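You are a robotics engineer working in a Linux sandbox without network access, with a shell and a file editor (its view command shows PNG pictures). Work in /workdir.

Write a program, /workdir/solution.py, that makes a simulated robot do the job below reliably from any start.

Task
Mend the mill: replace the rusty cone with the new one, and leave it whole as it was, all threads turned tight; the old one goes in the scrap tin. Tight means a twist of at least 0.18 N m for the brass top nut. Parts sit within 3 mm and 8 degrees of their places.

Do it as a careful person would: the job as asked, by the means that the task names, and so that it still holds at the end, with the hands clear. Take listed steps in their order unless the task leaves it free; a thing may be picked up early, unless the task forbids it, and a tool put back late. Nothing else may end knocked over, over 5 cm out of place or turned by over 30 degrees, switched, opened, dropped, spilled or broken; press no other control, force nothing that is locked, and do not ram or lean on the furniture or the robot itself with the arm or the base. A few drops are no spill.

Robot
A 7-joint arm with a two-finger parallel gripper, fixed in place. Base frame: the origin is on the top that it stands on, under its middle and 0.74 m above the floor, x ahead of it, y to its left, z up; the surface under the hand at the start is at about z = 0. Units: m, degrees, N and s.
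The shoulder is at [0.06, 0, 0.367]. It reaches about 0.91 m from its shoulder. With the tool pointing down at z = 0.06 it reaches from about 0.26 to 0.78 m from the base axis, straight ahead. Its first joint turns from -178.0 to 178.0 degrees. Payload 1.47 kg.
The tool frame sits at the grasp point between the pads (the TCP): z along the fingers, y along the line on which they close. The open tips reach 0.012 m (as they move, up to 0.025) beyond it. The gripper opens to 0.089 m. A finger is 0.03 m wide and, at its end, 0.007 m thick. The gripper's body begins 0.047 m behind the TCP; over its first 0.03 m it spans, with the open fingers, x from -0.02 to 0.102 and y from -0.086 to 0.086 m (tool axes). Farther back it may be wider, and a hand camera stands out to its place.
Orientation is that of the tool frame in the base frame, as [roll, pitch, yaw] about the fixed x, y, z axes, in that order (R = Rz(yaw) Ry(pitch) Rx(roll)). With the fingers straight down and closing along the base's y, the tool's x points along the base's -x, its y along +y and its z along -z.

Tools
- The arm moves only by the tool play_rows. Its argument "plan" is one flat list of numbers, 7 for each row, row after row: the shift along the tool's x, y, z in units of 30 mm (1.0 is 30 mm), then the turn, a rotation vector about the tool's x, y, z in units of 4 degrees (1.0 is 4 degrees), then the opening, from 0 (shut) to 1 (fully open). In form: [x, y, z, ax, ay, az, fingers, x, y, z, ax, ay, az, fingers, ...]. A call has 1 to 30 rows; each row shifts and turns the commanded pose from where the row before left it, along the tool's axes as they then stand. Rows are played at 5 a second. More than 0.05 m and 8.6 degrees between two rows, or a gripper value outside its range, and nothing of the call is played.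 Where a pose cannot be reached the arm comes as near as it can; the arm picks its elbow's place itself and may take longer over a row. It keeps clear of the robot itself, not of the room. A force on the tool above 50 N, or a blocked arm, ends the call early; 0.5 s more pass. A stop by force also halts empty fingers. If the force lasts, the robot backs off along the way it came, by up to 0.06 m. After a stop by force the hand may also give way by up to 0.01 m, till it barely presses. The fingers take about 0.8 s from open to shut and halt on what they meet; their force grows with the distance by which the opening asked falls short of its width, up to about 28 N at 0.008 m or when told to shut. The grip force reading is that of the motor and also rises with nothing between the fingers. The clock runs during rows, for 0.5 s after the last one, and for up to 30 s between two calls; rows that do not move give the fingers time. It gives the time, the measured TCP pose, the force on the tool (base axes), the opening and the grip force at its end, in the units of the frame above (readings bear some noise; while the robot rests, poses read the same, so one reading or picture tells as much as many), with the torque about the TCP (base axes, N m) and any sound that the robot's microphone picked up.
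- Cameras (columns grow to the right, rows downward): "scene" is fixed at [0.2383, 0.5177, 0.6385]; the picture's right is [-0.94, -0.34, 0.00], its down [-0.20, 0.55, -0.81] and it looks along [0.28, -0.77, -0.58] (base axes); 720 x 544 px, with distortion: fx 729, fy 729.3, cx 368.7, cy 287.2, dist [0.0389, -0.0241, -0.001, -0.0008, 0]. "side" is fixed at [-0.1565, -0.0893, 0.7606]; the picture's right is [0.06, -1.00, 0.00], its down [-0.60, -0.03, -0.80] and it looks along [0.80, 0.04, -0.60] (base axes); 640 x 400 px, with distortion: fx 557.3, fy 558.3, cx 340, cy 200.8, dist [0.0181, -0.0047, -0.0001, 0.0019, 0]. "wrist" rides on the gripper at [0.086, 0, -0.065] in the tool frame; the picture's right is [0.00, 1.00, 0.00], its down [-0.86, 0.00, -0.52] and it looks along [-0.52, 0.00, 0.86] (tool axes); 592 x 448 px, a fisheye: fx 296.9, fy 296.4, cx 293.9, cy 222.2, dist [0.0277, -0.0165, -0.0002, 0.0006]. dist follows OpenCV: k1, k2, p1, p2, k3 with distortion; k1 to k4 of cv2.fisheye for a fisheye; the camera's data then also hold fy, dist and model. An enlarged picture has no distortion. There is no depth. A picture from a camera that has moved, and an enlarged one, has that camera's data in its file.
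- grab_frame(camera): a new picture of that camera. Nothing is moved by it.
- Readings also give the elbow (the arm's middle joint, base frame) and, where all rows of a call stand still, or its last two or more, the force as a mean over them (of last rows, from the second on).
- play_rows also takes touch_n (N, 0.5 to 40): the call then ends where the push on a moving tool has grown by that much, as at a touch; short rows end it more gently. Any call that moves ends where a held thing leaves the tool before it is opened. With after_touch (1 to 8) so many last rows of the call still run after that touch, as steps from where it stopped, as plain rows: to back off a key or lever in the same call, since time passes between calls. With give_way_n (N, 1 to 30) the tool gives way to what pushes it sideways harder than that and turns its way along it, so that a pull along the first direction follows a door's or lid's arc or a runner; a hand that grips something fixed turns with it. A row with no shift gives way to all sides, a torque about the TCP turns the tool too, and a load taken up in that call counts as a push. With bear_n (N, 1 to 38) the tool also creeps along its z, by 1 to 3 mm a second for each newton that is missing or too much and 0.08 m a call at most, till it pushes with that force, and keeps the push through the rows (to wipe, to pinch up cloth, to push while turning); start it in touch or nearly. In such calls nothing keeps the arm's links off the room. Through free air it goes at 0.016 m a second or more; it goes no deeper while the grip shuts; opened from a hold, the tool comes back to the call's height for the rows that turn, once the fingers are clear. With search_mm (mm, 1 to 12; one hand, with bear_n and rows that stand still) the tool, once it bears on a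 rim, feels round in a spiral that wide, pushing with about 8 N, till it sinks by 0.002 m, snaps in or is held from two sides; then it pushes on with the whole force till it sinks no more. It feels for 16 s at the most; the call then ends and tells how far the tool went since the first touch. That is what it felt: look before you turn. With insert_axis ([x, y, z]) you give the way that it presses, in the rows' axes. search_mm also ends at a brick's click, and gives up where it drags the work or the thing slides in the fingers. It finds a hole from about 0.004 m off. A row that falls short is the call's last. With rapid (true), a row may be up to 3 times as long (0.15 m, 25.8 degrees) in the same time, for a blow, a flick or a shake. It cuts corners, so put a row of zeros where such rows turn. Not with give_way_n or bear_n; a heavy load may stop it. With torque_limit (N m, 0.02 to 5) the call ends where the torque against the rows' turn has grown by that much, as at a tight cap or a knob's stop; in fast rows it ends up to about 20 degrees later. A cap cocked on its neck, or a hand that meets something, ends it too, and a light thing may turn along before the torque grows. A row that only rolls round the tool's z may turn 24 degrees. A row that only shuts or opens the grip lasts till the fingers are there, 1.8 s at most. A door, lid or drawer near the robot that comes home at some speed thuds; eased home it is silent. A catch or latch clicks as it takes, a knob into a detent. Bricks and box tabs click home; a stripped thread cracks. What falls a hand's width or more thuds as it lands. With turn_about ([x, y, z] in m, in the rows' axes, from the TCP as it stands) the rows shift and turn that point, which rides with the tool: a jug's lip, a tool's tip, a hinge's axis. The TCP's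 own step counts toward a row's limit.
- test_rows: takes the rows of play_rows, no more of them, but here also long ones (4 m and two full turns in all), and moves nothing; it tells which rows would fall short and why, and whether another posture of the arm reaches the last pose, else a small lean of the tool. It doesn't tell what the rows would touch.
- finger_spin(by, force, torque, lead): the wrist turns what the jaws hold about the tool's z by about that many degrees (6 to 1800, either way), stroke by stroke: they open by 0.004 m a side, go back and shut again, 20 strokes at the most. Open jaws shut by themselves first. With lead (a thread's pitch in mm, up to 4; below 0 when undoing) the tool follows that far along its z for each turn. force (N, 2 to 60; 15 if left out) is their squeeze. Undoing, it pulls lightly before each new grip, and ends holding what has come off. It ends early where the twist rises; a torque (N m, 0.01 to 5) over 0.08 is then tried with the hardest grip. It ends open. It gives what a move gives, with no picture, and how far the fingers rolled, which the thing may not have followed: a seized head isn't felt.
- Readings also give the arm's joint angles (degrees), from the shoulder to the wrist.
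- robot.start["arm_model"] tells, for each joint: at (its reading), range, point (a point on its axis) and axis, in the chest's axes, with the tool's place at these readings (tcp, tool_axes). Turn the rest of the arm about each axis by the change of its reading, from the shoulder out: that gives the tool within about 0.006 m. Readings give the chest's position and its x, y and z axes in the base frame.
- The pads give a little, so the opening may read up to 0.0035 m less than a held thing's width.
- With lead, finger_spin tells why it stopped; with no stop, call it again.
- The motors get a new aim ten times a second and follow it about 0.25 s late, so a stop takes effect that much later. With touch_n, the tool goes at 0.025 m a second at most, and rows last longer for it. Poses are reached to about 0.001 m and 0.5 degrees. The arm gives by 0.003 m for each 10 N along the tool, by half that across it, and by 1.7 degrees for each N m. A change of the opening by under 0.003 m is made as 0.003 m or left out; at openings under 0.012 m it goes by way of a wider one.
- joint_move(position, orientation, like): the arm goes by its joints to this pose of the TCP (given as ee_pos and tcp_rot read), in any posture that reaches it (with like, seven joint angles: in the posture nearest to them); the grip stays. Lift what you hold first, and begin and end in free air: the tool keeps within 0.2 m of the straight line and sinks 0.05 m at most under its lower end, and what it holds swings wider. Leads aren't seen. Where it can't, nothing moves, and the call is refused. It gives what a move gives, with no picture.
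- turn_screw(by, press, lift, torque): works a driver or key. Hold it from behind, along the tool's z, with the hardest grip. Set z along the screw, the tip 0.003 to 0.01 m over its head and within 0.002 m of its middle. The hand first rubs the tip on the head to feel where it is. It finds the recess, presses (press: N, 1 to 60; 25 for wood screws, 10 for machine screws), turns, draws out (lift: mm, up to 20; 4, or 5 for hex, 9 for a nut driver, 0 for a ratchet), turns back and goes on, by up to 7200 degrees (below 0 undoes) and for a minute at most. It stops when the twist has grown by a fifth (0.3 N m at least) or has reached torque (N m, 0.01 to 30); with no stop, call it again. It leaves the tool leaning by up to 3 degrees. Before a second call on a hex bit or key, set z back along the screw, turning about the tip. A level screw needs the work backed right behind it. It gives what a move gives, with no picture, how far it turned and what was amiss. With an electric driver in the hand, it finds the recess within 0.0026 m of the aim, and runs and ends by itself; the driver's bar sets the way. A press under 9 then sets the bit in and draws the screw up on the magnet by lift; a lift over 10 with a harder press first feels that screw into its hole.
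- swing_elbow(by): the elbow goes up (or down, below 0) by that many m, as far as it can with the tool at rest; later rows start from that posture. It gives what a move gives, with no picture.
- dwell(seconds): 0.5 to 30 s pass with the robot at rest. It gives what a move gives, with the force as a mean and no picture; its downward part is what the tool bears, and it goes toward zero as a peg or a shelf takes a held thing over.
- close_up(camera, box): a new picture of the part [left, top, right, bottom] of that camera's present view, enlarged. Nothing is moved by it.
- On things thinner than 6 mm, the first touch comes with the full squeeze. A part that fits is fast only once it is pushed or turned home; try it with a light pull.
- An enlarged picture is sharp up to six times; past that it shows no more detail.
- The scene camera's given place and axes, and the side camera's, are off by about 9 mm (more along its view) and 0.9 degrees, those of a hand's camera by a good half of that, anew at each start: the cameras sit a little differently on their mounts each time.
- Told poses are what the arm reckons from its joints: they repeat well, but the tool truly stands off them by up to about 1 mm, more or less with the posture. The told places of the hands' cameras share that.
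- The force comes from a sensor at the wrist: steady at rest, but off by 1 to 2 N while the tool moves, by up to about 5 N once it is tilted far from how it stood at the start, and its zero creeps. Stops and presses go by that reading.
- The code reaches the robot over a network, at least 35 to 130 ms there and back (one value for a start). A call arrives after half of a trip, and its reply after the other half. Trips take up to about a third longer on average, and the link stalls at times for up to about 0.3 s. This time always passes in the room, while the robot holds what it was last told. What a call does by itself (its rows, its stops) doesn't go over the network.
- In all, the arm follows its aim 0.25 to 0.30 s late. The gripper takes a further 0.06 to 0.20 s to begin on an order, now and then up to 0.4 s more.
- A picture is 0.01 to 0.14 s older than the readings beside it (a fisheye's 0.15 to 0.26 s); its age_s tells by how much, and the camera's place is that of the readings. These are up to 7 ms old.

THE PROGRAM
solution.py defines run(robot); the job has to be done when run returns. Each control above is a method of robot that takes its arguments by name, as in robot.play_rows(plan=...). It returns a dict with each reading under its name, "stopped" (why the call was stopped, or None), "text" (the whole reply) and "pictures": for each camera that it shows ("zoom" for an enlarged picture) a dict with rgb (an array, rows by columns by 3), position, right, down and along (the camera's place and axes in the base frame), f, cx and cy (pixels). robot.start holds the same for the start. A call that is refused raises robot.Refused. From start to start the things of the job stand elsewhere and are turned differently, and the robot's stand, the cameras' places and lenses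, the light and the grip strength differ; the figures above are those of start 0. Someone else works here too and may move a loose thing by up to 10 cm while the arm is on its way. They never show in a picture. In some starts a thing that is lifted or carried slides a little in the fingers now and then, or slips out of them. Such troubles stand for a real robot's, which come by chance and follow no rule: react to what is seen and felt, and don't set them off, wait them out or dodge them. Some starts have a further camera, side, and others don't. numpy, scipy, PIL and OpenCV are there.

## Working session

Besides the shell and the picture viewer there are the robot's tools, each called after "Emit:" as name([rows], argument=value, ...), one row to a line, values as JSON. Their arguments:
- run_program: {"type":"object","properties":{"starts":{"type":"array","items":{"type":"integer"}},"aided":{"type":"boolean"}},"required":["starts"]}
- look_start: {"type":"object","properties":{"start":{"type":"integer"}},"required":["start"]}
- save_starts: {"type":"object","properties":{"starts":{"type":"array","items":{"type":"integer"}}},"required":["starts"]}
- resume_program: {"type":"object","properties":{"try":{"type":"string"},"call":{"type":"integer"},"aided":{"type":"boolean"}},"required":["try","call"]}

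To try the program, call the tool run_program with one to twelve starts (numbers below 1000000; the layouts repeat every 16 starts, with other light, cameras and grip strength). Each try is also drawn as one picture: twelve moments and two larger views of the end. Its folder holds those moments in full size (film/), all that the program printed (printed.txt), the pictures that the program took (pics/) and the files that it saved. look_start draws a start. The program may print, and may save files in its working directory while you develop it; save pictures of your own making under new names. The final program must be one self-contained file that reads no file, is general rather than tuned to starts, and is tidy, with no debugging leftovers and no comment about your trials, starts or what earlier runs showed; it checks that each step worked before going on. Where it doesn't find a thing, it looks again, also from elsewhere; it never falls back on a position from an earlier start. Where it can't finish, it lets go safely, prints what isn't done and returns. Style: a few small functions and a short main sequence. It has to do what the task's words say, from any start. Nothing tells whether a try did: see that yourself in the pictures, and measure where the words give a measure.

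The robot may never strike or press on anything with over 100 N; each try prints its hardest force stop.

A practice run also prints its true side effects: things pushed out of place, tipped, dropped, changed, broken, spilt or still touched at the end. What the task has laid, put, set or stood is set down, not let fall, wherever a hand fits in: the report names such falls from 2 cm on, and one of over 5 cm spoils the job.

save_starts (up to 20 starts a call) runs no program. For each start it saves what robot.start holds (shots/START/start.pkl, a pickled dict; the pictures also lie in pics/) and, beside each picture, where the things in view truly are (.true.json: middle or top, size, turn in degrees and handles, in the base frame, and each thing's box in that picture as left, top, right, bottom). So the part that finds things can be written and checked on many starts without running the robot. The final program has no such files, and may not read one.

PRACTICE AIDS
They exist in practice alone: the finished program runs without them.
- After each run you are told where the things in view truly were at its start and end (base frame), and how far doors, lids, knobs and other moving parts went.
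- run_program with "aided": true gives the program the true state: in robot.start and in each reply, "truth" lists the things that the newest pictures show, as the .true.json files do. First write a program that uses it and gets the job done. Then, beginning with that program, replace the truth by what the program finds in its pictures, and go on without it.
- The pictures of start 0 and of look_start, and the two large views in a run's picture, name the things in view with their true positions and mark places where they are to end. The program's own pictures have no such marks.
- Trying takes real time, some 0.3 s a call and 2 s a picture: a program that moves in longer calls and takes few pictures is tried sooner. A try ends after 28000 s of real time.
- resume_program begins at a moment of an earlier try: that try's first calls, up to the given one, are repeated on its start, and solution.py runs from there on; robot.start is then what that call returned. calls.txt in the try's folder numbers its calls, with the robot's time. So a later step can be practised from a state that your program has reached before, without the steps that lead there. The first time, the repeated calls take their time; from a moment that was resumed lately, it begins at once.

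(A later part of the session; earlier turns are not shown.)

```bash
cd /workdir && cat src/f_find.py; cat tmp/foot.py; cat tmp/drop.py tmp/p1.py; cat tmp/k.sh
```

```text
# ---------------------------------------------------------------- the things on the bench

FLAT, FREE = [0.01, 0.01, 0, 0, 0, 0.1], [0.005] * 3 + [0.2] * 3  # spreads for fits
SHAFT_TIP, TIN_FLOOR, LOOKOUT = 0.161, 0.004, 0.36
MAP_PITCH = 0.004
MAP = sheet(0 * Z, 0.9, MAP_PITCH)
WOOD = (0.28, 0.33)  # the table's tint, roughly


@dataclass(eq=False)
class Thing:
    name: str
    shape: Shape
    mark: tuple  # x, y, z and radius (mm) of a ring on which it shows its tint
    tint: tuple
    period: int = 1  # the turn after which it looks the same
    grips: tuple = ()  # (point, width, whether by its ends) in mm, the best first
    rests: tuple = ()  # (axis, degrees): the ways in which it may lie after a fall
    seat: float = 0.0  # its height on the shaft
    swing: int = 0  # how far it may tip between the pads
    play: float = 3.0  # by how many mm it may seem to stand over its seat
    least: float = 0.22  # the likeness that proves it to be on the shaft
    pose: Pose = None
    fell: bool = False  # it has slipped out of the fingers, and has not been taken up since

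    @property
    def middle(self):
        return placed(self.shape.middle, self.pose)


class Bench:
    """What is known of the work."""

    def __init__(self, robot):
        self.arm = Arm(robot)
        cone = dict(grips=[((0, 0, 40), 18, False), ((0, 0, 26), 52, True)], rests=[(Y, 97), (Y, 180)], seat=0.086, swing=12)
        crank = dict(grips=[((0, 0, 6.5), 24, False), ((66, 0, 23), 24, False), ((0, 0, 6.5), 13, True), ((36, 0, 4), 6, True)],
                     rests=[(X, 80), (X, -80), (Y, -163)], seat=0.138, swing=24, play=7)
        nut = dict(grips=[((0, 0, 7), 26, False), ((0, 0, 10.5), 21, True)], rests=[(Y, 90), (Y, 122), (Y, 146), (Y, 180)],
                   seat=0.151, least=0.47)
        self.mill = Thing("mill", CAPPED_MILL, (0, 0, 103, 34), (0.05, 0.05), 90)
        self.tin = Thing("scrap tin", TIN, (0, 0, 4, 32), (0.05, 0.1), 90)
        self.old = Thing("rusty cone", CONE, (0, 0, 25, 4), (0.55, 0.33), **cone)
        self.new = Thing("new cone", CONE, (0, 0, 25, 4), (0.2, 0.22), **cone)
        self.crank = Thing("crank", CRANK, (66, 0, 24, 9.5), (0.87, 0.23), 360, **crank)
        self.nut = Thing("top nut", NUT, (0, 0, 10, 7), (0.25, 0.8), **nut)
        self.things = [self.mill, self.tin, self.new, self.old, self.crank, self.nut]
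        self.stack = [self.old, self.crank, self.nut]  # the parts on the shaft, from below
        self.held = self.in_hand = self.pinch = None  # the part in the fingers, its pose in the tool, the point gripped
        self.headings = None  # of the mill and its crank, as they were found
        self.frames, self.bumps = [], []  # whole pictures, and the tool's poses at which a grasp met something
        self.wood, self.inland, self.room = None, np.ones(MAP.shape[:2]), None

    def loose(self):
        """The things that stand or lie by themselves at a known place."""
        return [thing for thing in self.things if thing.pose and thing is not self.held and thing not in self.stack]

    def may_have_fallen(self, thing):
        return bool(thing.grips) and self.room is not None

    def missing(self):
        return [thing for thing in self.things if not thing.pose and thing not in self.stack]


def tinted(thing, pose, views):
    mark = placed((thing.mark[:3] + thing.mark[3] * fan(16)) * MM, pose)
    return np.linalg.norm(np.median([tints(view, mark[None]) for view in views], axis=(0, 1, 2)) - thing.tint) < 0.35


def recognised(thing, pose, views, least):
    return likeness(thing.shape, pose, views) > least and tinted(thing, pose, views)


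def within(thing, p, half):
    """Whether the point is over the square round the thing's middle."""
    return thing.pose is not None and abs(placed(p, inverse(thing.pose))[:2]).max() < half


def zoom_on(thing, middle):
    return middle, min(thing.shape.radius, 0.07) + 0.018


def refine(shape, pose, views):
    """The best fit near a rough pose, free in every way."""
    poses = [about(shape.middle, turn(X, a) @ turn(Y, b) @ pose.R, z * shape.radius / 10 * Z)
             for a, b, z in product((-7, 0, 7), (-7, 0, 7), (-1, 0, 1))]
    return best_fit(shape, search(shape, poses, views, placed(shape.middle, pose), shape.radius / 5, MM)[:3], views, FREE)


def measure(thing, centre, poses, views, least):
    """Fit the thing near the centre, in one of the poses given from there; None if it isn't there."""
    shape, pitch = thing.shape, np.clip(thing.shape.radius / 40, MM, 2 * MM)
    found = search(shape, poses, views, centre, 0.018, pitch)[:3 + 3 * len(views)]
    pose = best_fit(shape, found, views, FLAT, 1.5 * pitch)
    if len(views) > 1 and tilt(pose) > 15:
        p, R = refine(shape, pose, views)
        lying = Pose(at(p, centre[2] - (shape.points @ R[2]).min()), R)
        pose = best_fit(shape, [(0, pose), (0, lying)], views, FLAT, 2 * MM)
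    return pose if recognised(thing, pose, views, least) else None


def resting_poses(thing, fallen, step):
    poses = []
    for axis, degrees in [(Z, 0), *(thing.rests if fallen else ())]:
        for yaw in range(0, 360 if degrees % 180 else thing.period, step):
            p, R = about(thing.shape.middle, turn(Z, yaw) @ turn(axis, degrees))
            poses.append(Pose(at(p, -(thing.shape.points @ R[2]).min() if degrees else 0), R))
    return poses


def at_any_height(poses):
    """The poses as a camera may show them that is not yet known well."""
    return [Pose(pose.p + z * MM * Z, pose.R) for pose in poses for z in range(-15, 16, 5)]


def could_be_at(bench, thing, p):
    """Nothing lies under the mill. A fallen part lies where the table was bare, or else by the mill or the tin."""
    if within(bench.mill, p, 0.06):
        return False
    return not bench.may_have_fallen(thing) or on_map(bench.room, p) > 0.006 or within(bench.mill, p, 0.095) or within(bench.tin, p, 0.08)


def likely_places(bench, thing, frames):
    """Where the whole pictures seem to show the thing, the likeliest first. A fallen part covers table that was bare."""
    shape, fallen = thing.shape, bench.may_have_fallen(thing)
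    pitch, poses = np.clip(shape.radius / 20, 1.5 * MM, 3 * MM), resting_poses(thing, fallen, 10)
    tiles = sheet(at(frames[0].hand.p, 0), 0.2, 0.2).reshape(-1, 3)
    found = [(score, pose) for tile, frame in product(tiles, frames) for score, pose in search(shape, poses, [frame], tile, 0.1, pitch)
             if score > 0.25 and tinted(thing, pose, [frame])]
    taken = [placed(other.shape.points[::3], other.pose) for other in bench.loose() if other.grips and thing.grips]
    if fallen:
        covered = (bareness(frames, bench.wood, 0.2) < 1) & (bench.room > 0.003)
        for other in bench.loose():
            covered &= apart(MAP, other.middle) > min(other.shape.radius, 0.06)
        found = [(score + 0.4 * on_map(covered, placed(shape.points[::9], pose)).mean(), pose) for score, pose in found]
    for score, pose in sorted(found, key=lambda one: -one[0]):
        p = placed(shape.middle, pose)
        if score > 0.42 and could_be_at(bench, thing, p) and all(apart(q, p).min() > 0.008 for q in taken):
            taken.append(np.vstack([p, p + 0.012 * fan(8)]))
            yield p


def spot(bench, thing, frames):
    """Examine the likeliest places: from two sides once the camera is known, and from close by for a fallen part."""
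    poses = resting_poses(thing, bench.may_have_fallen(thing), 6)
    poses = poses if bench.headings else at_any_height(poses)
    for p in islice(likely_places(bench, thing, frames), 5):
        if bench.may_have_fallen(thing):
            hand = lookout(bench, p - 0.03 * unit(p), TRAVEL)
            toward = heading(bench.mill.pose.p - p) - heading(hand) if within(bench.mill, p, 0.14) else 180
        else:
            hand = frames[0].hand.p
            toward = heading(p - hand) - heading(hand)
        sides = np.clip((toward + np.array([-55, 55])) % 360, 25, 335)[:1 + bool(bench.headings)]
        views = bench.arm.look_round(hand, sides, *zoom_on(thing, p))
        pose = measure(thing, at(p, within(bench.tin, p, 0.045) * TIN_FLOOR), poses, views, 0.42)
        if pose and could_be_at(bench, thing, placed(thing.shape.middle, pose)):
            return pose
    return None


def lookout(bench, p, height):
    """The place for the tool nearest to the point where the arm moves with ease and the hand is well inside the table's edge."""
    reach = apart(MAP, 0 * Z)
    astray = np.maximum([0.13 - bench.inland, 0.42 - reach, reach - 0.8 + height / 2], 0).sum(0)
    return at(MAP.reshape(-1, 3)[np.argmin(apart(MAP, p) + 5 * astray)], height)


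def rests_on_mill(bench, part, pose):
    """Whether the part, so placed, just touches the hopper or the lid, beside the shaft."""
    points = placed(part.shape.points, chain(inverse(bench.mill.pose), pose)) / MM
    floor = np.interp(apart(points, 0 * Z), [2, 2.1, 18, 42, 46, 46.1], [161, 86, 86, 110, 110, 80])
    return abs(np.min(points[:, 2] - floor * (abs(points[:, :2]).max(1) < 53))) < 3.5 and apart(points.mean(0), 0 * Z) > 8


def tinted_place(part, views, axis):
    """Where over the mill the pictures agree on the part's tint; None if nowhere."""
    space = np.array([sheet(at(axis, z), 0.09, 2 * MM) for z in np.arange(0.085, 0.18, 2 * MM)])
    match = sum(np.array([np.linalg.norm(tints(view, level) - part.tint, axis=-1) < 0.27 for level in space], float) for view in views)
    match = ndimage.gaussian_filter(match, 3)
    return space.reshape(-1, 3)[match.argmax()] if match.max() > 1 else None


def rummage(bench, part):
    """Look for a fallen part on the mill: back on the shaft, or lying any way in the hopper."""
    views, axis = view_shaft(bench), bench.mill.pose.p
    if all(other.seat < part.seat for other in bench.stack) and (pose := see_on_shaft(bench, part, views)):
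        bench.stack.append(part)
        return pose
    centre, half, pitch = (at(axis, 0.115), 0.04, 1.5 * MM) if part.shape is CONE else (tinted_place(part, views, axis), 0.007, MM)
    if centre is None:
        return None
    poses = [about(np.array(part.mark[:3]) * MM, turn(Z, yaw) @ turn(Y, lean) @ turn(Z, roll), rise * pitch * Z)
             for lean, roll, rise in product(range(0, 181, 15), range(0, part.period, 15), range(-9, 10, 3))
             for yaw in np.linspace(0, 360, int(24 * np.sin(np.radians(lean))) + 1, endpoint=False)]
    found = (pose for _, pose in search(part.shape, poses, views, centre, half, pitch) if rests_on_mill(bench, part, pose))
    poses = [refine(part.shape, pose, views) for pose in islice(found, 10)]
    poses = [pose for pose in poses if rests_on_mill(bench, part, pose) and recognised(part, pose, views, 0.42)]
    return max(poses, key=lambda pose: likeness(part.shape, pose, views), default=None)


def look_out(bench, p):
    """Take whole pictures all round from over the point; at the outset they also show how far the table goes."""
    p = lookout(bench, p, LOOKOUT)
    if bench.room is not None or not bench.frames or apart(p, bench.frames[-1].hand.p) > 0.01:
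        bench.frames = bench.frames[-9:] + bench.arm.look_round(p, (60, 180, 300))
        if bench.room is None:
            outline_table(bench)
    return bench.frames[-3:]


def survey(bench, thing):
    """Find the thing: round the hand, on the mill if it is a part, then from further lookouts."""
    here = bench.arm.pose.p
    middle = heading(bench.mill.pose.p if bench.mill.pose else here)
    places = [here] + [turn(Z, middle + by) @ X * reach for by, reach in ((-25, 0.6), (25, 0.5), (-50, 0.5), (50, 0.5))]
    thing.pose = None
    if bench.may_have_fallen(thing):
        places.insert(int(apart(here, bench.mill.pose.p) > 0.15), None)
    for p in places:
        thing.pose = rummage(bench, thing) if p is None else spot(bench, thing, look_out(bench, p))
        if thing.pose:
            return
    raise Trouble(f"the {thing.name} is nowhere to be seen")


def locate(bench, thing, hand_for):
    """Look at the thing till two looks agree. hand_for gives the tool's pose to look from."""
    if not thing.pose:
        survey(bench, thing)
    for _ in range(6):
        before = thing.middle
        bench.arm.go(hand_for())
        poses = [about(thing.shape.middle, turn(Z, yaw) @ thing.pose.R) for yaw in (0, -4, 4, -8, 8)]
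        thing.pose = measure(thing, before, poses, [bench.arm.look(*zoom_on(thing, before))], 0.33)
        if not thing.pose:
            survey(bench, thing)
        if apart(thing.middle, before) < 3 * MM:
            return
    raise Trouble(f"the {thing.name} does not stay put")


def see_from_above(bench, thing):
    locate(bench, thing, lambda: overhead(thing.middle, 110))


def see_mill(bench, yaw=None):
    """Measure the mill from above; from aside, at the yaw given, while a held part is in the way."""
    def hand_for():
        hand = overhead(bench.mill.pose.p, 150)
        if yaw is None:
            return hand
        side = down(yaw)[:, 1]
        return Pose(hand.p - (0.12 if bench.held is bench.crank else 0.07) * side * np.sign(side @ hand.p), down(yaw))
    bench.mill.shape = CAPPED_MILL if bench.nut in bench.stack else MILL
    locate(bench, bench.mill, hand_for)


def view_shaft(bench):
    """Measure the mill, then take pictures of its top from three sides."""
    see_mill(bench)
    axis = bench.mill.pose.p
    return bench.arm.look_round(at(axis, TRAVEL), (150, 270, 60), at(axis, 0.135), 0.09)


def see_on_shaft(bench, part, views):
    """Measure how high on the shaft the part is, and how a crank is turned and sags; None if it isn't there."""
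    free, hub = part is bench.crank, Pose(6.5 * MM * Z, np.eye(3))
    rises = (0,) if part in bench.stack[:-1] else range(0, 13, 2)
    poses = [about(hub.p, turn(Z, yaw) @ turn(Y, sag), hub.p + (part.seat + rise * MM) * Z)
             for rise, yaw, sag in product(rises, range(0, part.period, 5), (0, 7) if free else (0,))]
    found = search(part.shape, poses, views, bench.mill.pose.p, 0, MM)[:4]
    pose = best_fit(part.shape, found, views, [MM / 10, MM / 10, 3 * MM, *[0.1 * free] * 3], pivot=hub)
    return pose if likeness(part.shape, pose, views) > part.least else None


def calibrate(bench):
    """Learn how the camera sits on the hand, by viewing the mill from all round."""
    arm, mill, views, poses = bench.arm, bench.mill, [], []
    guesses = at_any_height(resting_poses(mill, False, 5))
    for by, height in (60, 0.33), (150, 0.24), (240, 0.27):
        arm.travel(overhead(mill.pose.p, by, height))
        views.append(arm.look(at(mill.pose.p, 0.12), 0.085))
        found = search(mill.shape, guesses, views[-1:], mill.pose.p, 0.03, 1.5 * MM)[:4]
        poses.append(best_fit(mill.shape, found, views[-1:], [0.01, 0.01, 0.01, 0, 0, 0.1], 3 * MM))
    rows = np.vstack([np.c_[X, Y, -view.hand.R] for view in views])
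    x, y, *arm.mount[:3] = np.linalg.lstsq(rows, np.concatenate([pose.p for pose in poses]), rcond=None)[0]
    mill.pose = max((Pose(np.array([x, y, 0]), pose.R) for pose in poses), key=lambda pose: likeness(mill.shape, pose, views))
    for reach in 3 * MM, 1.5 * MM:
        mill.pose = fit(mill.shape, mill.pose, views, FLAT + [0.005] * 3 + [0.01] * 3, reach)
    crank = recognised(mill, mill.pose, views, 0.6) and see_on_shaft(bench, bench.crank, views)
    if not crank:
        arm.mount[:], mill.pose = 0, None
        raise Trouble("the mill was not seen clearly")
    bench.headings = heading(mill.pose.R[:, 0]), heading(crank.R[:, 0])


def bareness(frames, wood, within_tint):
    """For each cell of the map, how many cells far the pictures show bare wood all round it."""
    room = np.zeros(MAP.shape[:2])
    for frame in frames:
        tone = frame.sample(MAP, MAP_PITCH / 2)
        steep = np.linalg.norm(np.gradient(tone, axis=(0, 1)), axis=0).max(-1)
        bare = (np.linalg.norm(-np.diff(tone) - wood, axis=-1) < within_tint) & (steep < 0.13)
        room = np.maximum(room, ndimage.distance_transform_edt(bare))
    return room


def outline_table(bench):
    """Note the wood's tint, and for each place how far inside the table's edge it is."""
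    seen = np.array([tints(frame, MAP, MAP_PITCH / 2) for frame in bench.frames])
    bench.wood = np.median(seen[np.linalg.norm(seen - WOOD, axis=-1) < 0.13], axis=0)
    patches = ndimage.label(bareness(bench.frames, bench.wood, 0.11) >= 6)[0]
    sure = (patches > 0) & (np.bincount(patches.ravel())[patches] > 400)
    for thing in bench.loose():
        sure |= apart(MAP, thing.pose.p) < thing.shape.radius / 2
    if not sure.any():
        raise Trouble("the table was not seen")
    table = cv2.fillConvexPoly(np.zeros(sure.shape, np.uint8), cv2.convexHull(cv2.findNonZero(np.uint8(sure))), 1)
    bench.inland = (ndimage.distance_transform_edt(table) - ndimage.distance_transform_edt(1 - table) + 6) * MAP_PITCH


def map_table(bench):
    """Note for each place how far bare table reaches all round it; below 0 where something else is."""
    outline_table(bench)
    room = np.minimum(bareness(bench.frames, bench.wood, 0.2), bench.inland / MAP_PITCH)
    bare = ndimage.distance_transform_edt(room < 6) <= 6
    room = np.where(bare, room, -ndimage.distance_transform_edt(~bare)) * MAP_PITCH
    bench.room = np.where(apart(MAP, bench.new.pose.p) < 0.035, np.maximum(room, 0.01), room)


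def on_map(values, points):
    cells = np.clip(np.round((points - MAP[0, 0])[..., :2] / MAP_PITCH).astype(int), 0, len(MAP) - 1)
    return values[cells[..., 0], cells[..., 1]]




# ================================================================ DEV HARNESS (not part of the final program)
import resource, pickle, time, traceback
np.set_printoptions(precision=1, suppress=True, linewidth=200)
_F = open('trace.txt', 'w'); _LOG = []; _TRUTH = {}; _N = [0, 0.0]
_NAMES = {'mill': 'pimento mill', 'crank': 'mill crank', 'top nut': 'brass top nut'}
def _t(*a): print(*a, file=_F, flush=True)
def _true(name):
    t = _TRUTH.get(_NAMES.get(name, name))
    return t and f"true {np.array(t['centre'])*1000} y{t['yaw']} t{t['tilt']}"
def _d(thing, pose):
    if pose is None: return 'None'
    return f"{placed(thing.shape.middle, pose)*1000} y{heading(pose.R[:,0]):.1f} t{tilt(pose):.1f}"
class _Robot:
    def __init__(s, robot): s._r = robot; s.start = robot.start; s.Refused = robot.Refused; s.last = robot.start
    def __getattr__(s, name):
        def f(**kw):
            _N[0] += 1
            try: r = getattr(s._r, name)(**kw)
            except s.Refused as e:
                _t(_N[0], name, 'REFUSED', e); raise
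            for t in r.get('truth', []):
                if 'centre' in t: _TRUTH[t['name']] = t
            if 'ee_pos' in r:
                s.last = r; R = Rotation.from_euler('xyz', r['tcp_rot'], degrees=True).as_matrix()
                _t(_N[0], f"{r['clock']:.0f}s", name[:6], *[f'{k}={v}' for k, v in kw.items() if k not in ('plan', 'position', 'orientation', 'like')], np.array(r['ee_pos'])*1000,
                   f"y{heading(R[:,1])-90:.0f} l{-np.degrees(np.arcsin(R[2,0])):.0f}", 'F', np.array(r['contact_force']), 'w%.1f' % (r['grip_width']*1000), 'j', np.array(r['joint angles']).round().astype(int), r.get('fingers rolled', ''), (r['stopped'] or '').replace('; the commanded pose is now the measured one', ''))
            else:
                R = Rotation.from_euler('xyz', s.last['tcp_rot'], degrees=True).as_matrix()
                pic = dict(list(r['pictures'].values())[0]); pic['rgb'] = cv2.imencode('.jpg', pic['rgb'], [1, 97])[1]
                _LOG.append(dict(tag=str(_N[0]), pic=pic, p=np.array(s.last['ee_pos']), R=R, truth=r.get('truth', [])))
                _t(_N[0], 'pic', len(_LOG) - 1, name)
            return r
        return f
def _wrap(name, show):
    g = globals()[name]
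    def f(*a, **k):
        r = g(*a, **k); _t('   ', name, show(r, *a, **k)); return r
    globals()[name] = f
def _step(name):
    g = globals()[name]
    def f(b, *a, **k):
        _t('==', name, *[x.name for x in a if isinstance(x, Thing)], f'cpu{time.process_time():.0f} mb{resource.getrusage(0).ru_maxrss//1024}'); _STATES[_N[0]] = _state(b); return g(b, *a, **k)
    globals()[name] = f
_STATES = {}
def _state(b):
    return dict(mount=b.arm.mount.copy(), poses={t.name: t.pose and tuple(t.pose) for t in b.things}, stack=[t.name for t in b.stack], held=b.held and b.held.name,
                in_hand=b.in_hand and tuple(b.in_hand), pinch=b.pinch, headings=b.headings, opening=b.arm.opening)
def _err(th, pose):
    t = _TRUTH.get(_NAMES.get(th.name, th.name))
    if not t or pose is None: return ''
    return f"err {(placed(th.shape.middle, pose) - t['centre'])*1000} y{t['yaw']:.0f} t{t['tilt']}"
_LK = [0]
_lk = likeness
def likeness(*a):
    _LK[0] = _lk(*a); return _LK[0]
_wrap('recognised', lambda r, th, pose, vs, *a: f"{th.name} {r} like {_lk(th.shape, pose, vs):.2f} tint {(np.median([tints(v, placed((th.mark[:3] + th.mark[3] * fan(16)) * MM, pose)[None]) for v in vs], axis=(0,1,2))*100).round().astype(int)} {_d(th, pose)} {_err(th, pose)}")
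_wrap('see_on_shaft', lambda r, b, th, vs, **k: f"{th.name} like {_LK[0]:.2f} dz{r and round((r.p[2]-th.seat)*1000,1)} {_d(th, r)} {_err(th, r)}")
_wrap('see_held', lambda r, b: f"{b.held.name} {r} like {_LK[0]:.2f} {b.in_hand.p*1000} lean {lean_in(b.in_hand):.1f} {_err(b.held, chain(b.arm.pose, b.in_hand))}")
_wrap('plan_grasp', lambda r, b, th: f"{th.name} t{tilt(th.pose):.0f} " + (r and f"y{yaw_of(r[0]):.0f} l{-np.degrees(np.arcsin(r[0].R[2,0])):.0f} pt{r[1]*1000} w{r[2]*1000:.0f} at{placed(placed(r[1], th.pose), inverse(r[0]))*1000}" or 'None'))
_wrap('calibrate', lambda r, b: f"{b.arm.mount*1000} crank {b.headings[1]:.1f}")
for _n in 'put_aside scrap put_on tighten back_off set_down fetch rummage survey gather check_tin'.split(): _step(_n)
_run = run
def run(robot):
    _B = []
    init = Bench.__init__
    def keep(s, r):
        init(s, r); _B.append(s)
        if 'RESUME' in globals(): RESUME(s)
    Bench.__init__ = keep
    Trouble.__init__ = lambda s, m: (_t('!! TROUBLE', m), Exception.__init__(s, m))[1]
    t0 = time.process_time()
    try: _run(_Robot(robot))
    except Exception: _t(traceback.format_exc()); print(traceback.format_exc()[-600:])
    finally:
        _t('cpu', time.process_time() - t0)
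        pickle.dump(dict(log=_LOG, states=_STATES, room=_B[0].room, mount=_B[0].arm.mount), open('log.pkl', 'wb'))

# ---- emulated drops
_D = dict(left=None, n=0, rng=None)
_th = take_hold
def take_hold(bench, part, point):
    if _D['rng'] is None: _D['rng'] = np.random.default_rng(int(abs(bench.arm.robot.start['ee_pos'][1]) * 1e4) + SEED)
    g = _D['rng']
    _D['left'] = None
    if _D['n'] < MAXD and g.random() < PD.get(part.name, 0) and not _D.get('skip'):
        _D['left'] = int(g.choice(ROWS)); _D['n'] += 1
    _D['skip'] = False
    return _th(bench, part, point)
_call = Arm.call
def _dropping(s, control, **a):
    if control == 'play_rows' and _D['left'] is not None and s.opening == 0:
        rows = np.reshape(a['plan'], (-1, 7))
        if len(rows) > _D['left']:
            rows = np.vstack([rows[:_D['left']], [[0]*6 + [0.6]] * 2, [[0]*7] * 2]); _D['left'] = None; _D['skip'] = True
            s.reply = s.robot.play_rows(plan=rows.ravel().tolist()); s.aim = s.pose
            _t('!! EMULATED DROP')
            raise Trouble("the part slipped out of the fingers")
        _D['left'] -= len(rows)
    return _call(s, control, **a)
Arm.call = _dropping

SEED, MAXD, PD, ROWS, ATTEMPTS = 5, 2, {"top nut": .4, "crank": .4, "rusty cone": .4, "new cone": .6}, [3, 5, 7, 9, 11, 13, 16, 20], 14
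#!/bin/bash
# key lines of a trace: k.sh run pattern [from] [to]
grep -nE "$2" /workdir/runs/$1/trace.txt | sed -E 's/ +/ /g; s/recognised/R/; s/\[ /[/g' | cut -c1-${5:-150} | sed -n "${3:-1},${4:-40}p"
```

```bash
cd /workdir && cp -r src tmp/src_v5 && python3 build.py tmp/foot.py tmp/drop.py tmp/p1.py && cat src/d_vision.py && free -m && df -h . | tail -1
```

```text
1343 lines
# ---------------------------------------------------------------- finding shapes in pictures

BLURS = 0.6 * 1.4 ** np.arange(8)  # in pixels


class View:
    """A picture of the hand's camera. mount: shift and turn of the camera off its told place, in the tool's axes."""

    def __init__(self, picture, hand, mount):
        self.picture, self.hand, self.mount = picture, hand, mount
        self.tone, self.blurred = np.log(picture["rgb"].astype(np.float32) + 30), {}

    @property
    def eye(self):
        return self.picture["position"] + self.hand.R @ self.mount[:3]

    def pixels(self, points):
        cam = self.picture
        axes = Rotation.from_rotvec(self.hand.R @ self.mount[3:]).apply([cam["right"], cam["down"], cam["along"]])
        x, y, z = np.moveaxis((points - self.eye) @ axes.T, -1, 0)
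        if cam.get("model") == "fisheye":
            r = np.hypot(x, y) + 1e-9
            angle = np.arctan2(r, z)
            scale = angle * np.polyval([*cam["dist"][::-1], 1], np.minimum(angle, 1.4) ** 2) / r
        else:
            scale = 1 / np.maximum(z, 1e-3)
        return np.float32(np.stack([cam["f"] * x * scale + cam["cx"], cam.get("fy", cam["f"]) * y * scale + cam["cy"]], -1))

    def sample(self, points, pitch):
        """The picture's tone at a sheet of points that lie pitch apart; NaN outside the picture."""
        blur = 0.5 * pitch * self.picture["f"] / np.linalg.norm(points.mean((0, 1)) - self.eye)
        blur = BLURS[abs(BLURS - blur).argmin()]
        if blur not in self.blurred:
            self.blurred[blur] = cv2.GaussianBlur(self.tone, (0, 0), blur)
        return cv2.remap(self.blurred[blur], self.pixels(points), None, cv2.INTER_LINEAR, borderValue=(np.nan,) * 3)


def sheet(centre, half, pitch):
    """A level square of points round the centre, indexed by x and y."""
    line = np.arange(-round(half / pitch), round(half / pitch) + 1) * pitch
    return centre + line[:, None, None] * X + line[None, :, None] * Y


def grain(view, grid, pitch):
    """How the edges run on a level sheet: doubled angles of the gradient, as complex numbers up to 1."""
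    tone = view.sample(grid, pitch)
    gx, gy = (np.nan_to_num(cv2.Sobel(tone, -1, 1 - k, k)) / 8 for k in (1, 0))
    xx, yy, xy = (np.einsum("ijk,ijk->ij", a, b) for a, b in ((gx, gx), (gy, gy), (gx, gy)))
    return (xx - yy + 2j * xy) / (xx + yy + 3 * 0.02 ** 2)


def evenly(normals):
    """Weights that give each direction of edge about the same say, so that a few long lines prove little."""
    bins = (heading(normals.T) // 30 % 6).astype(int)
    weights = 1 / (np.bincount(bins)[bins] + 0.03 * len(bins))
    return weights / weights.sum()


def search(shape, poses, views, centre, half, pitch):
    """Slide each pose, given from the centre, over a level square; gives (score, pose), the best first."""
    size, layers, found = 2 * round(half / pitch) + 1, {}, []
    margin = int((shape.radius + max(apart(placed(shape.middle, pose), 0 * Z) for pose in poses)) / pitch) + 3
    places = sheet(centre, half, pitch)
    for pose in poses:
        total = np.zeros((size, size), np.float32)
        for view in views:
            points, normals = shape.edges(Pose(centre + pose.p, pose.R), view.eye, most=400)
            levels = np.round(points[:, 2] / (2 * pitch))
            ray = view.eye - points
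            points = points + ray * ((levels * 2 * pitch - points[:, 2]) / ray[:, 2])[:, None]
            cells = np.clip(np.round((points - centre)[:, :2] / pitch), -margin, margin).astype(int) + margin
            turns = np.exp(-2j * np.radians(heading(normals.T))) * evenly(normals) / len(views)
            for level, (i, j), way in zip(levels.tolist(), cells.tolist(), turns.tolist()):
                if (view, level) not in layers:
                    grid = sheet(at(centre, level * 2 * pitch), (size // 2 + margin) * pitch, pitch)
                    layers[view, level] = grain(view, grid, pitch)
                total += (layers[view, level][i:i + size, j:j + size] * way).real
        peaks = total == ndimage.maximum_filter(total, int(0.03 / pitch))
        found += [(total[peaks][k], Pose(places[peaks][k] + pose.p, pose.R)) for k in np.argsort(-total[peaks])[:3]]
    return sorted(found, key=lambda one: -one[0])


def offsets(shape, pose, view, reach):
    """For each edge point of the shape, how far along its normal the picture's edge lies, and how clear it is."""
    points, normals = shape.edges(pose, view.eye)
    steps = np.linspace(-reach, reach, 17)
    tone = view.sample(points[:, None] + normals[:, None] * steps[:, None], reach / 4)
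    slope = np.sqrt(np.mean((tone[:, 2:] - tone[:, :-2]) ** 2, -1))
    shown = np.isfinite(slope).all(1)
    points, normals, slope = points[shown], normals[shown], slope[shown]
    peak = (slope[:, 1:-1] >= slope[:, :-2]) & (slope[:, 1:-1] >= slope[:, 2:])
    merit = peak * np.sqrt(slope[:, 1:-1]) * np.exp(-(steps[2:-2] / reach) ** 2 * 2)
    k, row = merit.argmax(1), np.arange(len(points))
    a, b, c = slope[row, k], slope[row, k + 1], slope[row, k + 2]
    offset = steps[k + 2] + np.clip((c - a) / (4 * b - 2 * a - 2 * c + 1e-9), -0.5, 0.5) * reach / 8
    return points, normals, offset, peak[row, k] * b ** 2 / (b ** 2 + 0.03 ** 2)


def fit(shape, pose, views, spread, reach=1.5 * MM, pivot=Pose(0 * Z, np.eye(3))):
    """Move the pose, and with twelve spreads the camera's mount too, till the shape's edges lie on the pictures'.

    spread: by how much each shift (m) and turn (rad) may be off. pivot: the point in the shape that
    it turns about, and the axes of the spread.
    """
    stiffness = np.maximum(np.pad(spread, (0, 12 - len(spread))), 1e-7) ** -2.0
    total, axes = np.zeros(12), pivot.R
    for width in reach * np.array([1, 1, 0.7, 0.5, 0.5]):
        centre, found = placed(pivot.p, pose), []
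        for view in views:
            points, normals, offset, clear = offsets(shape, pose, view, width)
            found.append(np.c_[normals @ axes, np.cross(points - centre, normals) @ axes, -normals @ view.hand.R,
                               np.cross(normals, points - view.eye) @ view.hand.R, offset, clear])
        rows, (offset, clear) = np.vstack(found)[:, :12], np.vstack(found)[:, 12:].T
        step = np.zeros(12)
        for _ in range(5):
            weighted = rows.T * clear * width ** 2 / (width ** 2 + 4 * (offset - rows @ step) ** 2) ** 2
            step = np.linalg.solve(weighted @ rows + np.diag(stiffness), weighted @ offset - stiffness * total)
        total += step
        R = Rotation.from_rotvec(axes @ step[3:6]).as_matrix() @ pose.R
        pose = Pose(centre + axes @ step[:3] - R @ pivot.p, R)
        views[0].mount += step[6:]
    return pose


def likeness(shape, pose, views):
    """How well the pictures' edges run along the shape's: 0 by chance, 1 at best."""
    scores = []
    for view in views:
        points, normals = shape.edges(pose, view.eye)
        ways = np.stack([normals, np.cross(normals, unit(view.eye - points))], 1) * 0.5 * MM
        slopes = view.sample(points[:, None] + ways, 0.6 * MM) - view.sample(points[:, None] - ways, 0.6 * MM)
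        across, along = np.mean(slopes ** 2, -1).T
        score, weights = (across - along) / (across + along + 0.02 ** 2), evenly(normals)
        scores.append(np.nansum(score * weights) / max(np.isfinite(score) @ weights, 0.7))
    return np.mean(scores)


def best_fit(shape, found, views, *args, **options):
    """Fit each of the poses that a search has found, and give the one that is most like the pictures."""
    poses = [fit(shape, pose, views, *args, **options) for _, pose in found]
    return max(poses, key=lambda pose: likeness(shape, pose, views))


def tints(view, points, pitch=MM):
    """The colours at a sheet of points, whatever their brightness: log of red to green and of green to blue."""
    return -np.diff(np.nan_to_num(view.sample(points, pitch)))


               total        used        free      shared  buff/cache   available
Mem:            3984         339        3668          13         200        3645
Swap:              0           0           0
/dev/vda        252G  7.1G   75G   9% /
```

Emit:
run_program(starts=[59,63,50,55,62], aided=true)

```text
start 59: the program ran to its end; ended at 1335 s after 368 calls; force stops 0; side effects: mill cone worn was dropped, not set down; picture: runs/024_start59/film.png
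truly, at the start (base frame, m): pimento mill middle [0.341, -0.48, 0.081], turned -40.0 degrees; new cone middle [0.16, -0.73, 0.026], turned 32.0 degrees; mill crank middle [0.366, -0.502, 0.155], turned -40.0 degrees; brass top nut middle [0.341, -0.48, 0.161], turned -40.0 degrees; rusty cone middle [0.341, -0.48, 0.112], turned -40.0 degrees; scrap tin top [0.13, -0.555, 0.004], turned -30.0 degrees; grater drum middle [0.37, -0.258, 0.046], turned -90.0 degrees; crank grip middle [0.29, -0.25, 0.023], turned -90.0 degrees; grater crank middle [0.308, -0.34, 0.016], turned 0.0 degrees; thumb nut middle [0.212, -0.286, 0.012], turned -90.0 degrees; wooden pusher middle [0.165, -0.352, 0.035], turned -90.0 degrees; green grater base middle [0.32, -0.105, 0.023], turned -90.0 degrees; thumb nut middle [0.15, -0.286, 0.012], turned -90.0 degrees; lock pin middle [0.178, -0.225, 0.009], turned -90.0 degrees; pimento mill leaflet middle [0.574, -0.549, 0.133], turned -92.0 degrees; coconut grater leaflet middle [0.584, -0.07, 0.133], turned -90.0 degrees
truly, at the end (base frame, m): pimento mill middle [0.34, -0.48, 0.081], turned -40.0 degrees; new cone middle [0.34, -0.479, 0.112], turned 173.0 degrees; mill crank middle [0.365, -0.501, 0.155], turned -42.0 degrees; brass top nut middle [0.34, -0.48, 0.161], turned 14.0 degrees; rusty cone middle [0.129, -0.556, 0.03], turned 168.0 degrees; scrap tin top [0.13, -0.555, 0.004], turned -30.0 degrees; scrap tin middle [0.13, -0.555, 0.011], turned -30.0 degrees; wooden pusher middle [0.165, -0.352, 0.035], turned -90.0 degrees; thumb nut middle [0.15, -0.286, 0.012], turned -90.0 degrees; thumb nut middle [0.212, -0.286, 0.012], turned -90.0 degrees; grater crank middle [0.308, -0.34, 0.016], turned 0.0 degrees;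 lock pin middle [0.178, -0.225, 0.009], turned -90.0 degrees; crank grip middle [0.29, -0.25, 0.023], turned -90.0 degrees; grater drum middle [0.37, -0.258, 0.046], turned -90.0 degrees
Trouble: the part slipped out of the fingers
Trouble: the part slipped out of the fingers
Trouble: the part slipped out of the fingers
Trouble: the part slipped out of the fingers

start 63: the program ran to its end; ended at 1220 s after 287 calls; force stops 0; side effects: none; picture: runs/024_start63/film.png
truly, at the start (base frame, m): pimento mill middle [0.351, -0.439, 0.081], turned -95.0 degrees; new cone middle [0.238, -0.703, 0.026], turned -60.0 degrees; mill crank middle [0.348, -0.472, 0.155], turned -95.0 degrees; brass top nut middle [0.351, -0.439, 0.161], turned -95.0 degrees; rusty cone middle [0.351, -0.439, 0.112], turned -95.0 degrees; scrap tin top [0.207, -0.552, 0.004], turned 87.0 degrees; wooden pusher middle [0.165, -0.352, 0.035], turned -90.0 degrees; scrap tin middle [0.207, -0.552, 0.011], turned 87.0 degrees; grater crank middle [0.308, -0.34, 0.016], turned 0.0 degrees; thumb nut middle [0.212, -0.286, 0.012], turned -90.0 degrees; thumb nut middle [0.15, -0.286, 0.012], turned -90.0 degrees
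truly, at the end (base frame, m): pimento mill middle [0.35, -0.439, 0.081], turned -93.0 degrees; new cone middle [0.351, -0.439, 0.112], turned -12.0 degrees; mill crank middle [0.349, -0.471, 0.155], turned -94.0 degrees; brass top nut middle [0.35, -0.439, 0.161], turned -89.0 degrees; rusty cone middle [0.207, -0.553, 0.03], turned 146.0 degrees; scrap tin top [0.207, -0.552, 0.004], turned 87.0 degrees; scrap tin middle [0.207, -0.552, 0.011], turned 87.0 degrees; wooden pusher middle [0.165, -0.352, 0.035], turned -90.0 degrees; grater crank middle [0.308, -0.34, 0.016], turned 0.0 degrees; thumb nut middle [0.212, -0.286, 0.012], turned -90.0 degrees; thumb nut middle [0.15, -0.286, 0.012], turned -90.0 degrees; pimento mill leaflet middle [0.552, -0.531, 0.133], turned -85.0 degrees; crank grip middle [0.29, -0.25, 0.023], turned -90.0 degrees; grater drum middle [0.37, -0.258, 0.046], turned -90.0 degrees; lock pin middle [0.178, -0.225, 0.009], turned -90.0 degrees
Trouble: the part slipped out of the fingers
Trouble: the part slipped out of the fingers
Trouble: the part slipped out of the fingers

start 50: the program ran to its end; ended at 1369 s after 363 calls; force stops 0; side effects: none; picture: runs/024_start50/film.png
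truly, at the start (base frame, m): pimento mill middle [0.341, -0.596, 0.081], turned -136.0 degrees; new cone middle [0.289, -0.347, 0.026], turned 111.0 degrees; mill crank middle [0.317, -0.619, 0.155], turned -136.0 degrees; brass top nut middle [0.341, -0.596, 0.161], turned -136.0 degrees; rusty cone middle [0.341, -0.596, 0.112], turned -136.0 degrees; scrap tin top [0.1, -0.584, 0.004], turned -17.0 degrees; scrap tin middle [0.1, -0.584, 0.011], turned -17.0 degrees; wooden pusher middle [0.165, -0.302, 0.035], turned -90.0 degrees; thumb nut middle [0.15, -0.236, 0.012], turned -90.0 degrees; thumb nut middle [0.212, -0.236, 0.012], turned -90.0 degrees; grater crank middle [0.308, -0.29, 0.016], turned 0.0 degrees; lock pin middle [0.178, -0.175, 0.009], turned -90.0 degrees; crank grip middle [0.29, -0.2, 0.023], turned -90.0 degrees
truly, at the end (base frame, m): pimento mill middle [0.342, -0.596, 0.081], turned -136.0 degrees; new cone middle [0.342, -0.596, 0.112], turned -51.0 degrees; mill crank middle [0.32, -0.619, 0.155], turned -134.0 degrees; brass top nut middle [0.342, -0.596, 0.161], turned 149.0 degrees; rusty cone middle [0.098, -0.586, 0.03], turned 97.0 degrees; scrap tin top [0.1, -0.584, 0.004], turned -17.0 degrees; scrap tin middle [0.1, -0.584, 0.011], turned -17.0 degrees; wooden pusher middle [0.165, -0.302, 0.035], turned -90.0 degrees; thumb nut middle [0.15, -0.236, 0.012], turned -90.0 degrees; grater crank middle [0.308, -0.29, 0.016], turned 0.0 degrees; thumb nut middle [0.212, -0.236, 0.012], turned -90.0 degrees
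Trouble: the part slipped out of the fingers
Trouble: the part slipped out of the fingers
Trouble: the part slipped out of the fingers
Trouble: the part slipped out of the fingers
Trouble: the fingers did not get the top nut
Trouble: the part slipped out of the fingers

start 55: the program ran to its end; ended at 1097 s after 287 calls; force stops 0; side effects: mill cone worn was dropped, not set down; picture: runs/024_start55/film.png
truly, at the start (base frame, m): pimento mill middle [0.38, -0.501, 0.081], turned -82.0 degrees; new cone middle [0.316, -0.632, 0.026], turned 50.0 degrees; mill crank middle [0.384, -0.533, 0.155], turned -82.0 degrees; brass top nut middle [0.38, -0.501, 0.161], turned -82.0 degrees; rusty cone middle [0.38, -0.501, 0.112], turned -82.0 degrees; scrap tin top [0.181, -0.509, 0.004], turned 46.0 degrees; wooden pusher middle [0.165, -0.352, 0.035], turned -90.0 degrees; scrap tin middle [0.181, -0.509, 0.011], turned 46.0 degrees; grater crank middle [0.308, -0.34, 0.016], turned 0.0 degrees; thumb nut middle [0.212, -0.286, 0.012], turned -90.0 degrees; thumb nut middle [0.15, -0.286, 0.012], turned -90.0 degrees; crank grip middle [0.29, -0.25, 0.023], turned -90.0 degrees; grater drum middle [0.37, -0.258, 0.046], turned -90.0 degrees
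truly, at the end (base frame, m): pimento mill middle [0.38, -0.501, 0.081], turned -82.0 degrees; new cone middle [0.316, -0.632, 0.026], turned 50.0 degrees; mill crank middle [0.042, -0.42, 0.017], turned -14.0 degrees; brass top nut middle [0.364, -0.501, 0.102], turned 122.0 degrees; rusty cone middle [0.151, -0.603, 0.012], turned -57.0 degrees; scrap tin top [0.171, -0.507, 0.004], turned 37.0 degrees; pimento mill leaflet middle [0.582, -0.524, 0.133], turned -90.0 degrees; grater crank middle [0.308, -0.34, 0.016], turned 0.0 degrees; grater drum middle [0.37, -0.258, 0.046], turned -90.0 degrees; scrap tin middle [0.171, -0.507, 0.011], turned 37.0 degrees; wooden pusher middle [0.165, -0.352, 0.035], turned -90.0 degrees; crank grip middle [0.29, -0.25, 0.023], turned -90.0 degrees; thumb nut middle [0.212, -0.286, 0.012], turned -90.0 degrees; thumb nut middle [0.15, -0.286, 0.012], turned -90.0 degrees; lock pin middle [0.178, -0.225, 0.009], turned -90.0 degrees
Trouble: the part slipped out of the fingers
Trouble: the part slipped out of the fingers
Trouble: the fingers cannot get at the top nut
Trouble: the fingers cannot get at the top nut
Trouble: the fingers cannot get at the top nut
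Trouble: the fingers cannot get at the top nut
Trouble: the fingers cannot get at the top nut
Trouble: the fingers cannot get at the top nut
Trouble: the fingers cannot get at the top nut
Trouble: the fingers cannot get at the top nut
Trouble: the fingers cannot get at the top nut
Trouble: the fingers cannot get at the top nut
Trouble: the fingers cannot get at the top nut
Trouble: the fingers cannot get at the top nut
Not done: the mill is not confirmed whole and tight. On its shaft: [] The rusty cone is not in the tin.

start 62: the program ran to its end; ended at 1909 s after 622 calls; force stops 0; side effects: none; picture: runs/024_start62/film.png
truly, at the start (base frame, m): pimento mill middle [0.387, -0.501, 0.081], turned -76.0 degrees; new cone middle [0.05, -0.486, 0.026], turned -37.0 degrees; mill crank middle [0.395, -0.533, 0.155], turned -76.0 degrees; brass top nut middle [0.387, -0.501, 0.161], turned -76.0 degrees; rusty cone middle [0.388, -0.501, 0.112], turned -76.0 degrees; scrap tin top [0.203, -0.492, 0.004], turned -75.0 degrees; scrap tin middle [0.203, -0.492, 0.011], turned -75.0 degrees; wooden pusher middle [0.215, -0.252, 0.035], turned -90.0 degrees
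truly, at the end (base frame, m): pimento mill middle [0.387, -0.501, 0.081], turned -75.0 degrees; new cone middle [0.217, -0.512, 0.016], turned -91.0 degrees; mill crank middle [0.286, -0.356, 0.017], turned -161.0 degrees; brass top nut middle [0.487, -0.59, 0.011], turned -123.0 degrees; rusty cone middle [0.204, -0.489, 0.03], turned 170.0 degrees; scrap tin top [0.203, -0.492, 0.004], turned -75.0 degrees; scrap tin middle [0.203, -0.492, 0.011], turned -75.0 degrees; wooden pusher middle [0.215, -0.252, 0.035], turned -90.0 degrees; grater crank middle [0.358, -0.24, 0.016], turned 0.0 degrees; thumb nut middle [0.2, -0.186, 0.012], turned -90.0 degrees; thumb nut middle [0.262, -0.186, 0.012], turned -90.0 degrees; pimento mill leaflet middle [0.603, -0.435, 0.133], turned -91.0 degrees; crank grip middle [0.34, -0.15, 0.023], turned -90.0 degrees; lock pin middle [0.228, -0.125, 0.009], turned -90.0 degrees; grater drum middle [0.42, -0.158, 0.046], turned -90.0 degrees
Trouble: the part slipped out of the fingers
Trouble: the part slipped out of the fingers
Trouble: the fingers cannot get at the new cone
Trouble: the fingers cannot get at the new cone
Trouble: the fingers cannot get at the new cone
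Trouble: the fingers cannot get at the new cone
Trouble: the fingers cannot get at the new cone
Trouble: the fingers cannot get at the new cone
Trouble: the fingers cannot get at the new cone
Trouble: the fingers cannot get at the new cone
Trouble: the fingers cannot get at the new cone
Trouble: the fingers cannot get at the new cone
Trouble: the fingers cannot get at the new cone
Trouble: the fingers cannot get at the new cone
Not done: the mill is not confirmed whole and tight. On its shaft: [] The rusty cone is in the tin.
```

```bash
cd /workdir && tmp/k.sh 024_start55 '==|!!|plan_grasp|left the' 1 70 140
```

```text
4:== survey mill cpu1 mb106
25:== survey scrap tin cpu10 mb264
37:== survey new cone cpu13 mb264
43:== gather cpu16 mb278
44:== put_aside top nut cpu16 mb278
57: plan_grasp top nut t0 y-240 l-0 pt[0. 0. 7.] w26 at[0. 0. 20.]
67:== set_down cpu17 mb278
69:!! EMULATED DROP
70:!! TROUBLE the part slipped out of the fingers
71:== back_off cpu17 mb278
75:== survey top nut cpu17 mb278
76:== rummage top nut cpu17 mb278
97:== gather cpu26 mb284
98: plan_grasp top nut t135 None
99:== put_aside crank cpu32 mb284
111: plan_grasp crank t7 y-261 l-0 pt[0. 0. 6.5] w24 at[0. 0. 20.]
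117:== set_down cpu39 mb284
129:== survey top nut cpu41 mb284
142:== rummage top nut cpu61 mb284
165: plan_grasp top nut t135 None
166:== put_aside rusty cone cpu77 mb307
178: plan_grasp rusty cone t0 y-165 l-0 pt[0. 0. 40.] w18 at[0. 0. 12.]
184:== set_down cpu77 mb307
186:!! EMULATED DROP
187:!! TROUBLE the part slipped out of the fingers
188:== back_off cpu77 mb307
192:== survey rusty cone cpu77 mb307
193:== rummage rusty cone cpu77 mb307
222:== gather cpu99 mb311
223:== put_aside top nut cpu99 mb311
224: plan_grasp top nut t135 None
225:!! TROUBLE the fingers cannot get at the top nut
226:== back_off cpu105 mb311
230:== survey top nut cpu105 mb311
237:== rummage top nut cpu122 mb311
259:== gather cpu130 mb311
260:== put_aside top nut cpu130 mb311
261: plan_grasp top nut t29 None
262:!! TROUBLE the fingers cannot get at the top nut
263:== back_off cpu139 mb311
267:== survey top nut cpu139 mb311
268:== rummage top nut cpu139 mb311
290:== gather cpu148 mb311
291:== put_aside top nut cpu148 mb311
292: plan_grasp top nut t32 None
293:!! TROUBLE the fingers cannot get at the top nut
294:== back_off cpu156 mb311
298:== survey top nut cpu156 mb311
299:== rummage top nut cpu156 mb311
321:== gather cpu165 mb311
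322:== put_aside top nut cpu165 mb311
323: plan_grasp top nut t32 None
324:!! TROUBLE the fingers cannot get at the top nut
325:== back_off cpu174 mb311
329:== survey top nut cpu174 mb311
330:== rummage top nut cpu174 mb311
352:== gather cpu183 mb311
353:== put_aside top nut cpu183 mb311
354: plan_grasp top nut t31 None
355:!! TROUBLE the fingers cannot get at the top nut
356:== back_off cpu192 mb311
360:== survey top nut cpu192 mb311
361:== rummage top nut cpu192 mb311
383:== gather cpu201 mb311
384:== put_aside top nut cpu201 mb311
385: plan_grasp top nut t28 None
386:!! TROUBLE the fingers cannot get at the top nut
387:== back_off cpu210 mb311
391:== survey top nut cpu210 mb311
392:== rummage top nut cpu210 mb311
```

```bash
cd /workdir && tmp/k.sh 024_start62 '==|!!|plan_grasp|left the' 1 70 140
```

```text
4:== survey mill cpu1 mb106
25:== survey scrap tin cpu10 mb261
37:== survey new cone cpu13 mb261
43:== gather cpu15 mb280
44:== put_aside top nut cpu15 mb280
57: plan_grasp top nut t0 y-225 l-0 pt[0. 0. 7.] w26 at[0. 0. 20.]
71:== set_down cpu16 mb280
73:!! EMULATED DROP
74:!! TROUBLE the part slipped out of the fingers
75:== back_off cpu16 mb280
79:== survey top nut cpu16 mb280
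80:== rummage top nut cpu16 mb280
104:== gather cpu36 mb285
105:== put_aside crank cpu36 mb285
117: plan_grasp crank t7 y-255 l-0 pt[0. 0. 6.5] w24 at[0. 0. 20.]
123:== set_down cpu43 mb301
135:== scrap rusty cone cpu46 mb301
147: plan_grasp rusty cone t0 y-225 l-0 pt[0. 0. 40.] w18 at[0. 0. 12.]
156:== set_down cpu47 mb301
168:== check_tin cpu47 mb301
175:== put_on new cone cpu47 mb301
176:== fetch new cone cpu47 mb301
177: plan_grasp new cone t0 y-240 l-0 pt[0. 0. 40.] w18 at[0. 0. 12.]
181: plan_grasp new cone t0 y79 l-0 pt[0. 0. 40.] w18 at[0. 0. 12.]
186:== survey new cone cpu48 mb301
198: plan_grasp new cone t0 y45 l-0 pt[0. 0. 40.] w18 at[0. 0. 12.]
203: plan_grasp new cone t0 y45 l-0 pt[0. 0. 40.] w18 at[0. 0. 12.]
209:!! EMULATED DROP
210:!! TROUBLE the part slipped out of the fingers
211:== back_off cpu55 mb304
215:== survey new cone cpu55 mb304
238:== gather cpu65 mb304
239:== put_aside new cone cpu65 mb304
249: plan_grasp new cone t97 None
250:!! TROUBLE the fingers cannot get at the new cone
251:== back_off cpu67 mb304
255:== survey new cone cpu67 mb304
288:== gather cpu79 mb304
289:== put_aside new cone cpu79 mb304
297: plan_grasp new cone t97 None
298:!! TROUBLE the fingers cannot get at the new cone
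299:== back_off cpu81 mb304
303:== survey new cone cpu81 mb304
331:== gather cpu92 mb304
332:== put_aside new cone cpu92 mb304
339: plan_grasp new cone t97 None
340:!! TROUBLE the fingers cannot get at the new cone
341:== back_off cpu94 mb304
345:== survey new cone cpu94 mb304
377:== rummage new cone cpu107 mb304
425:== gather cpu130 mb304
426:== put_aside new cone cpu130 mb304
433: plan_grasp new cone t97 None
434:!! TROUBLE the fingers cannot get at the new cone
435:== back_off cpu133 mb304
439:== survey new cone cpu133 mb304
462:== gather cpu142 mb304
463:== put_aside new cone cpu142 mb304
470: plan_grasp new cone t97 None
471:!! TROUBLE the fingers cannot get at the new cone
472:== back_off cpu144 mb304
476:== survey new cone cpu144 mb304
500:== gather cpu154 mb304
501:== put_aside new cone cpu154 mb304
508: plan_grasp new cone t97 None
509:!! TROUBLE the fingers cannot get at the new cone
510:== back_off cpu156 mb304
514:== survey new cone cpu156 mb304
547:== rummage new cone cpu167 mb304
580:== gather cpu188 mb304
```

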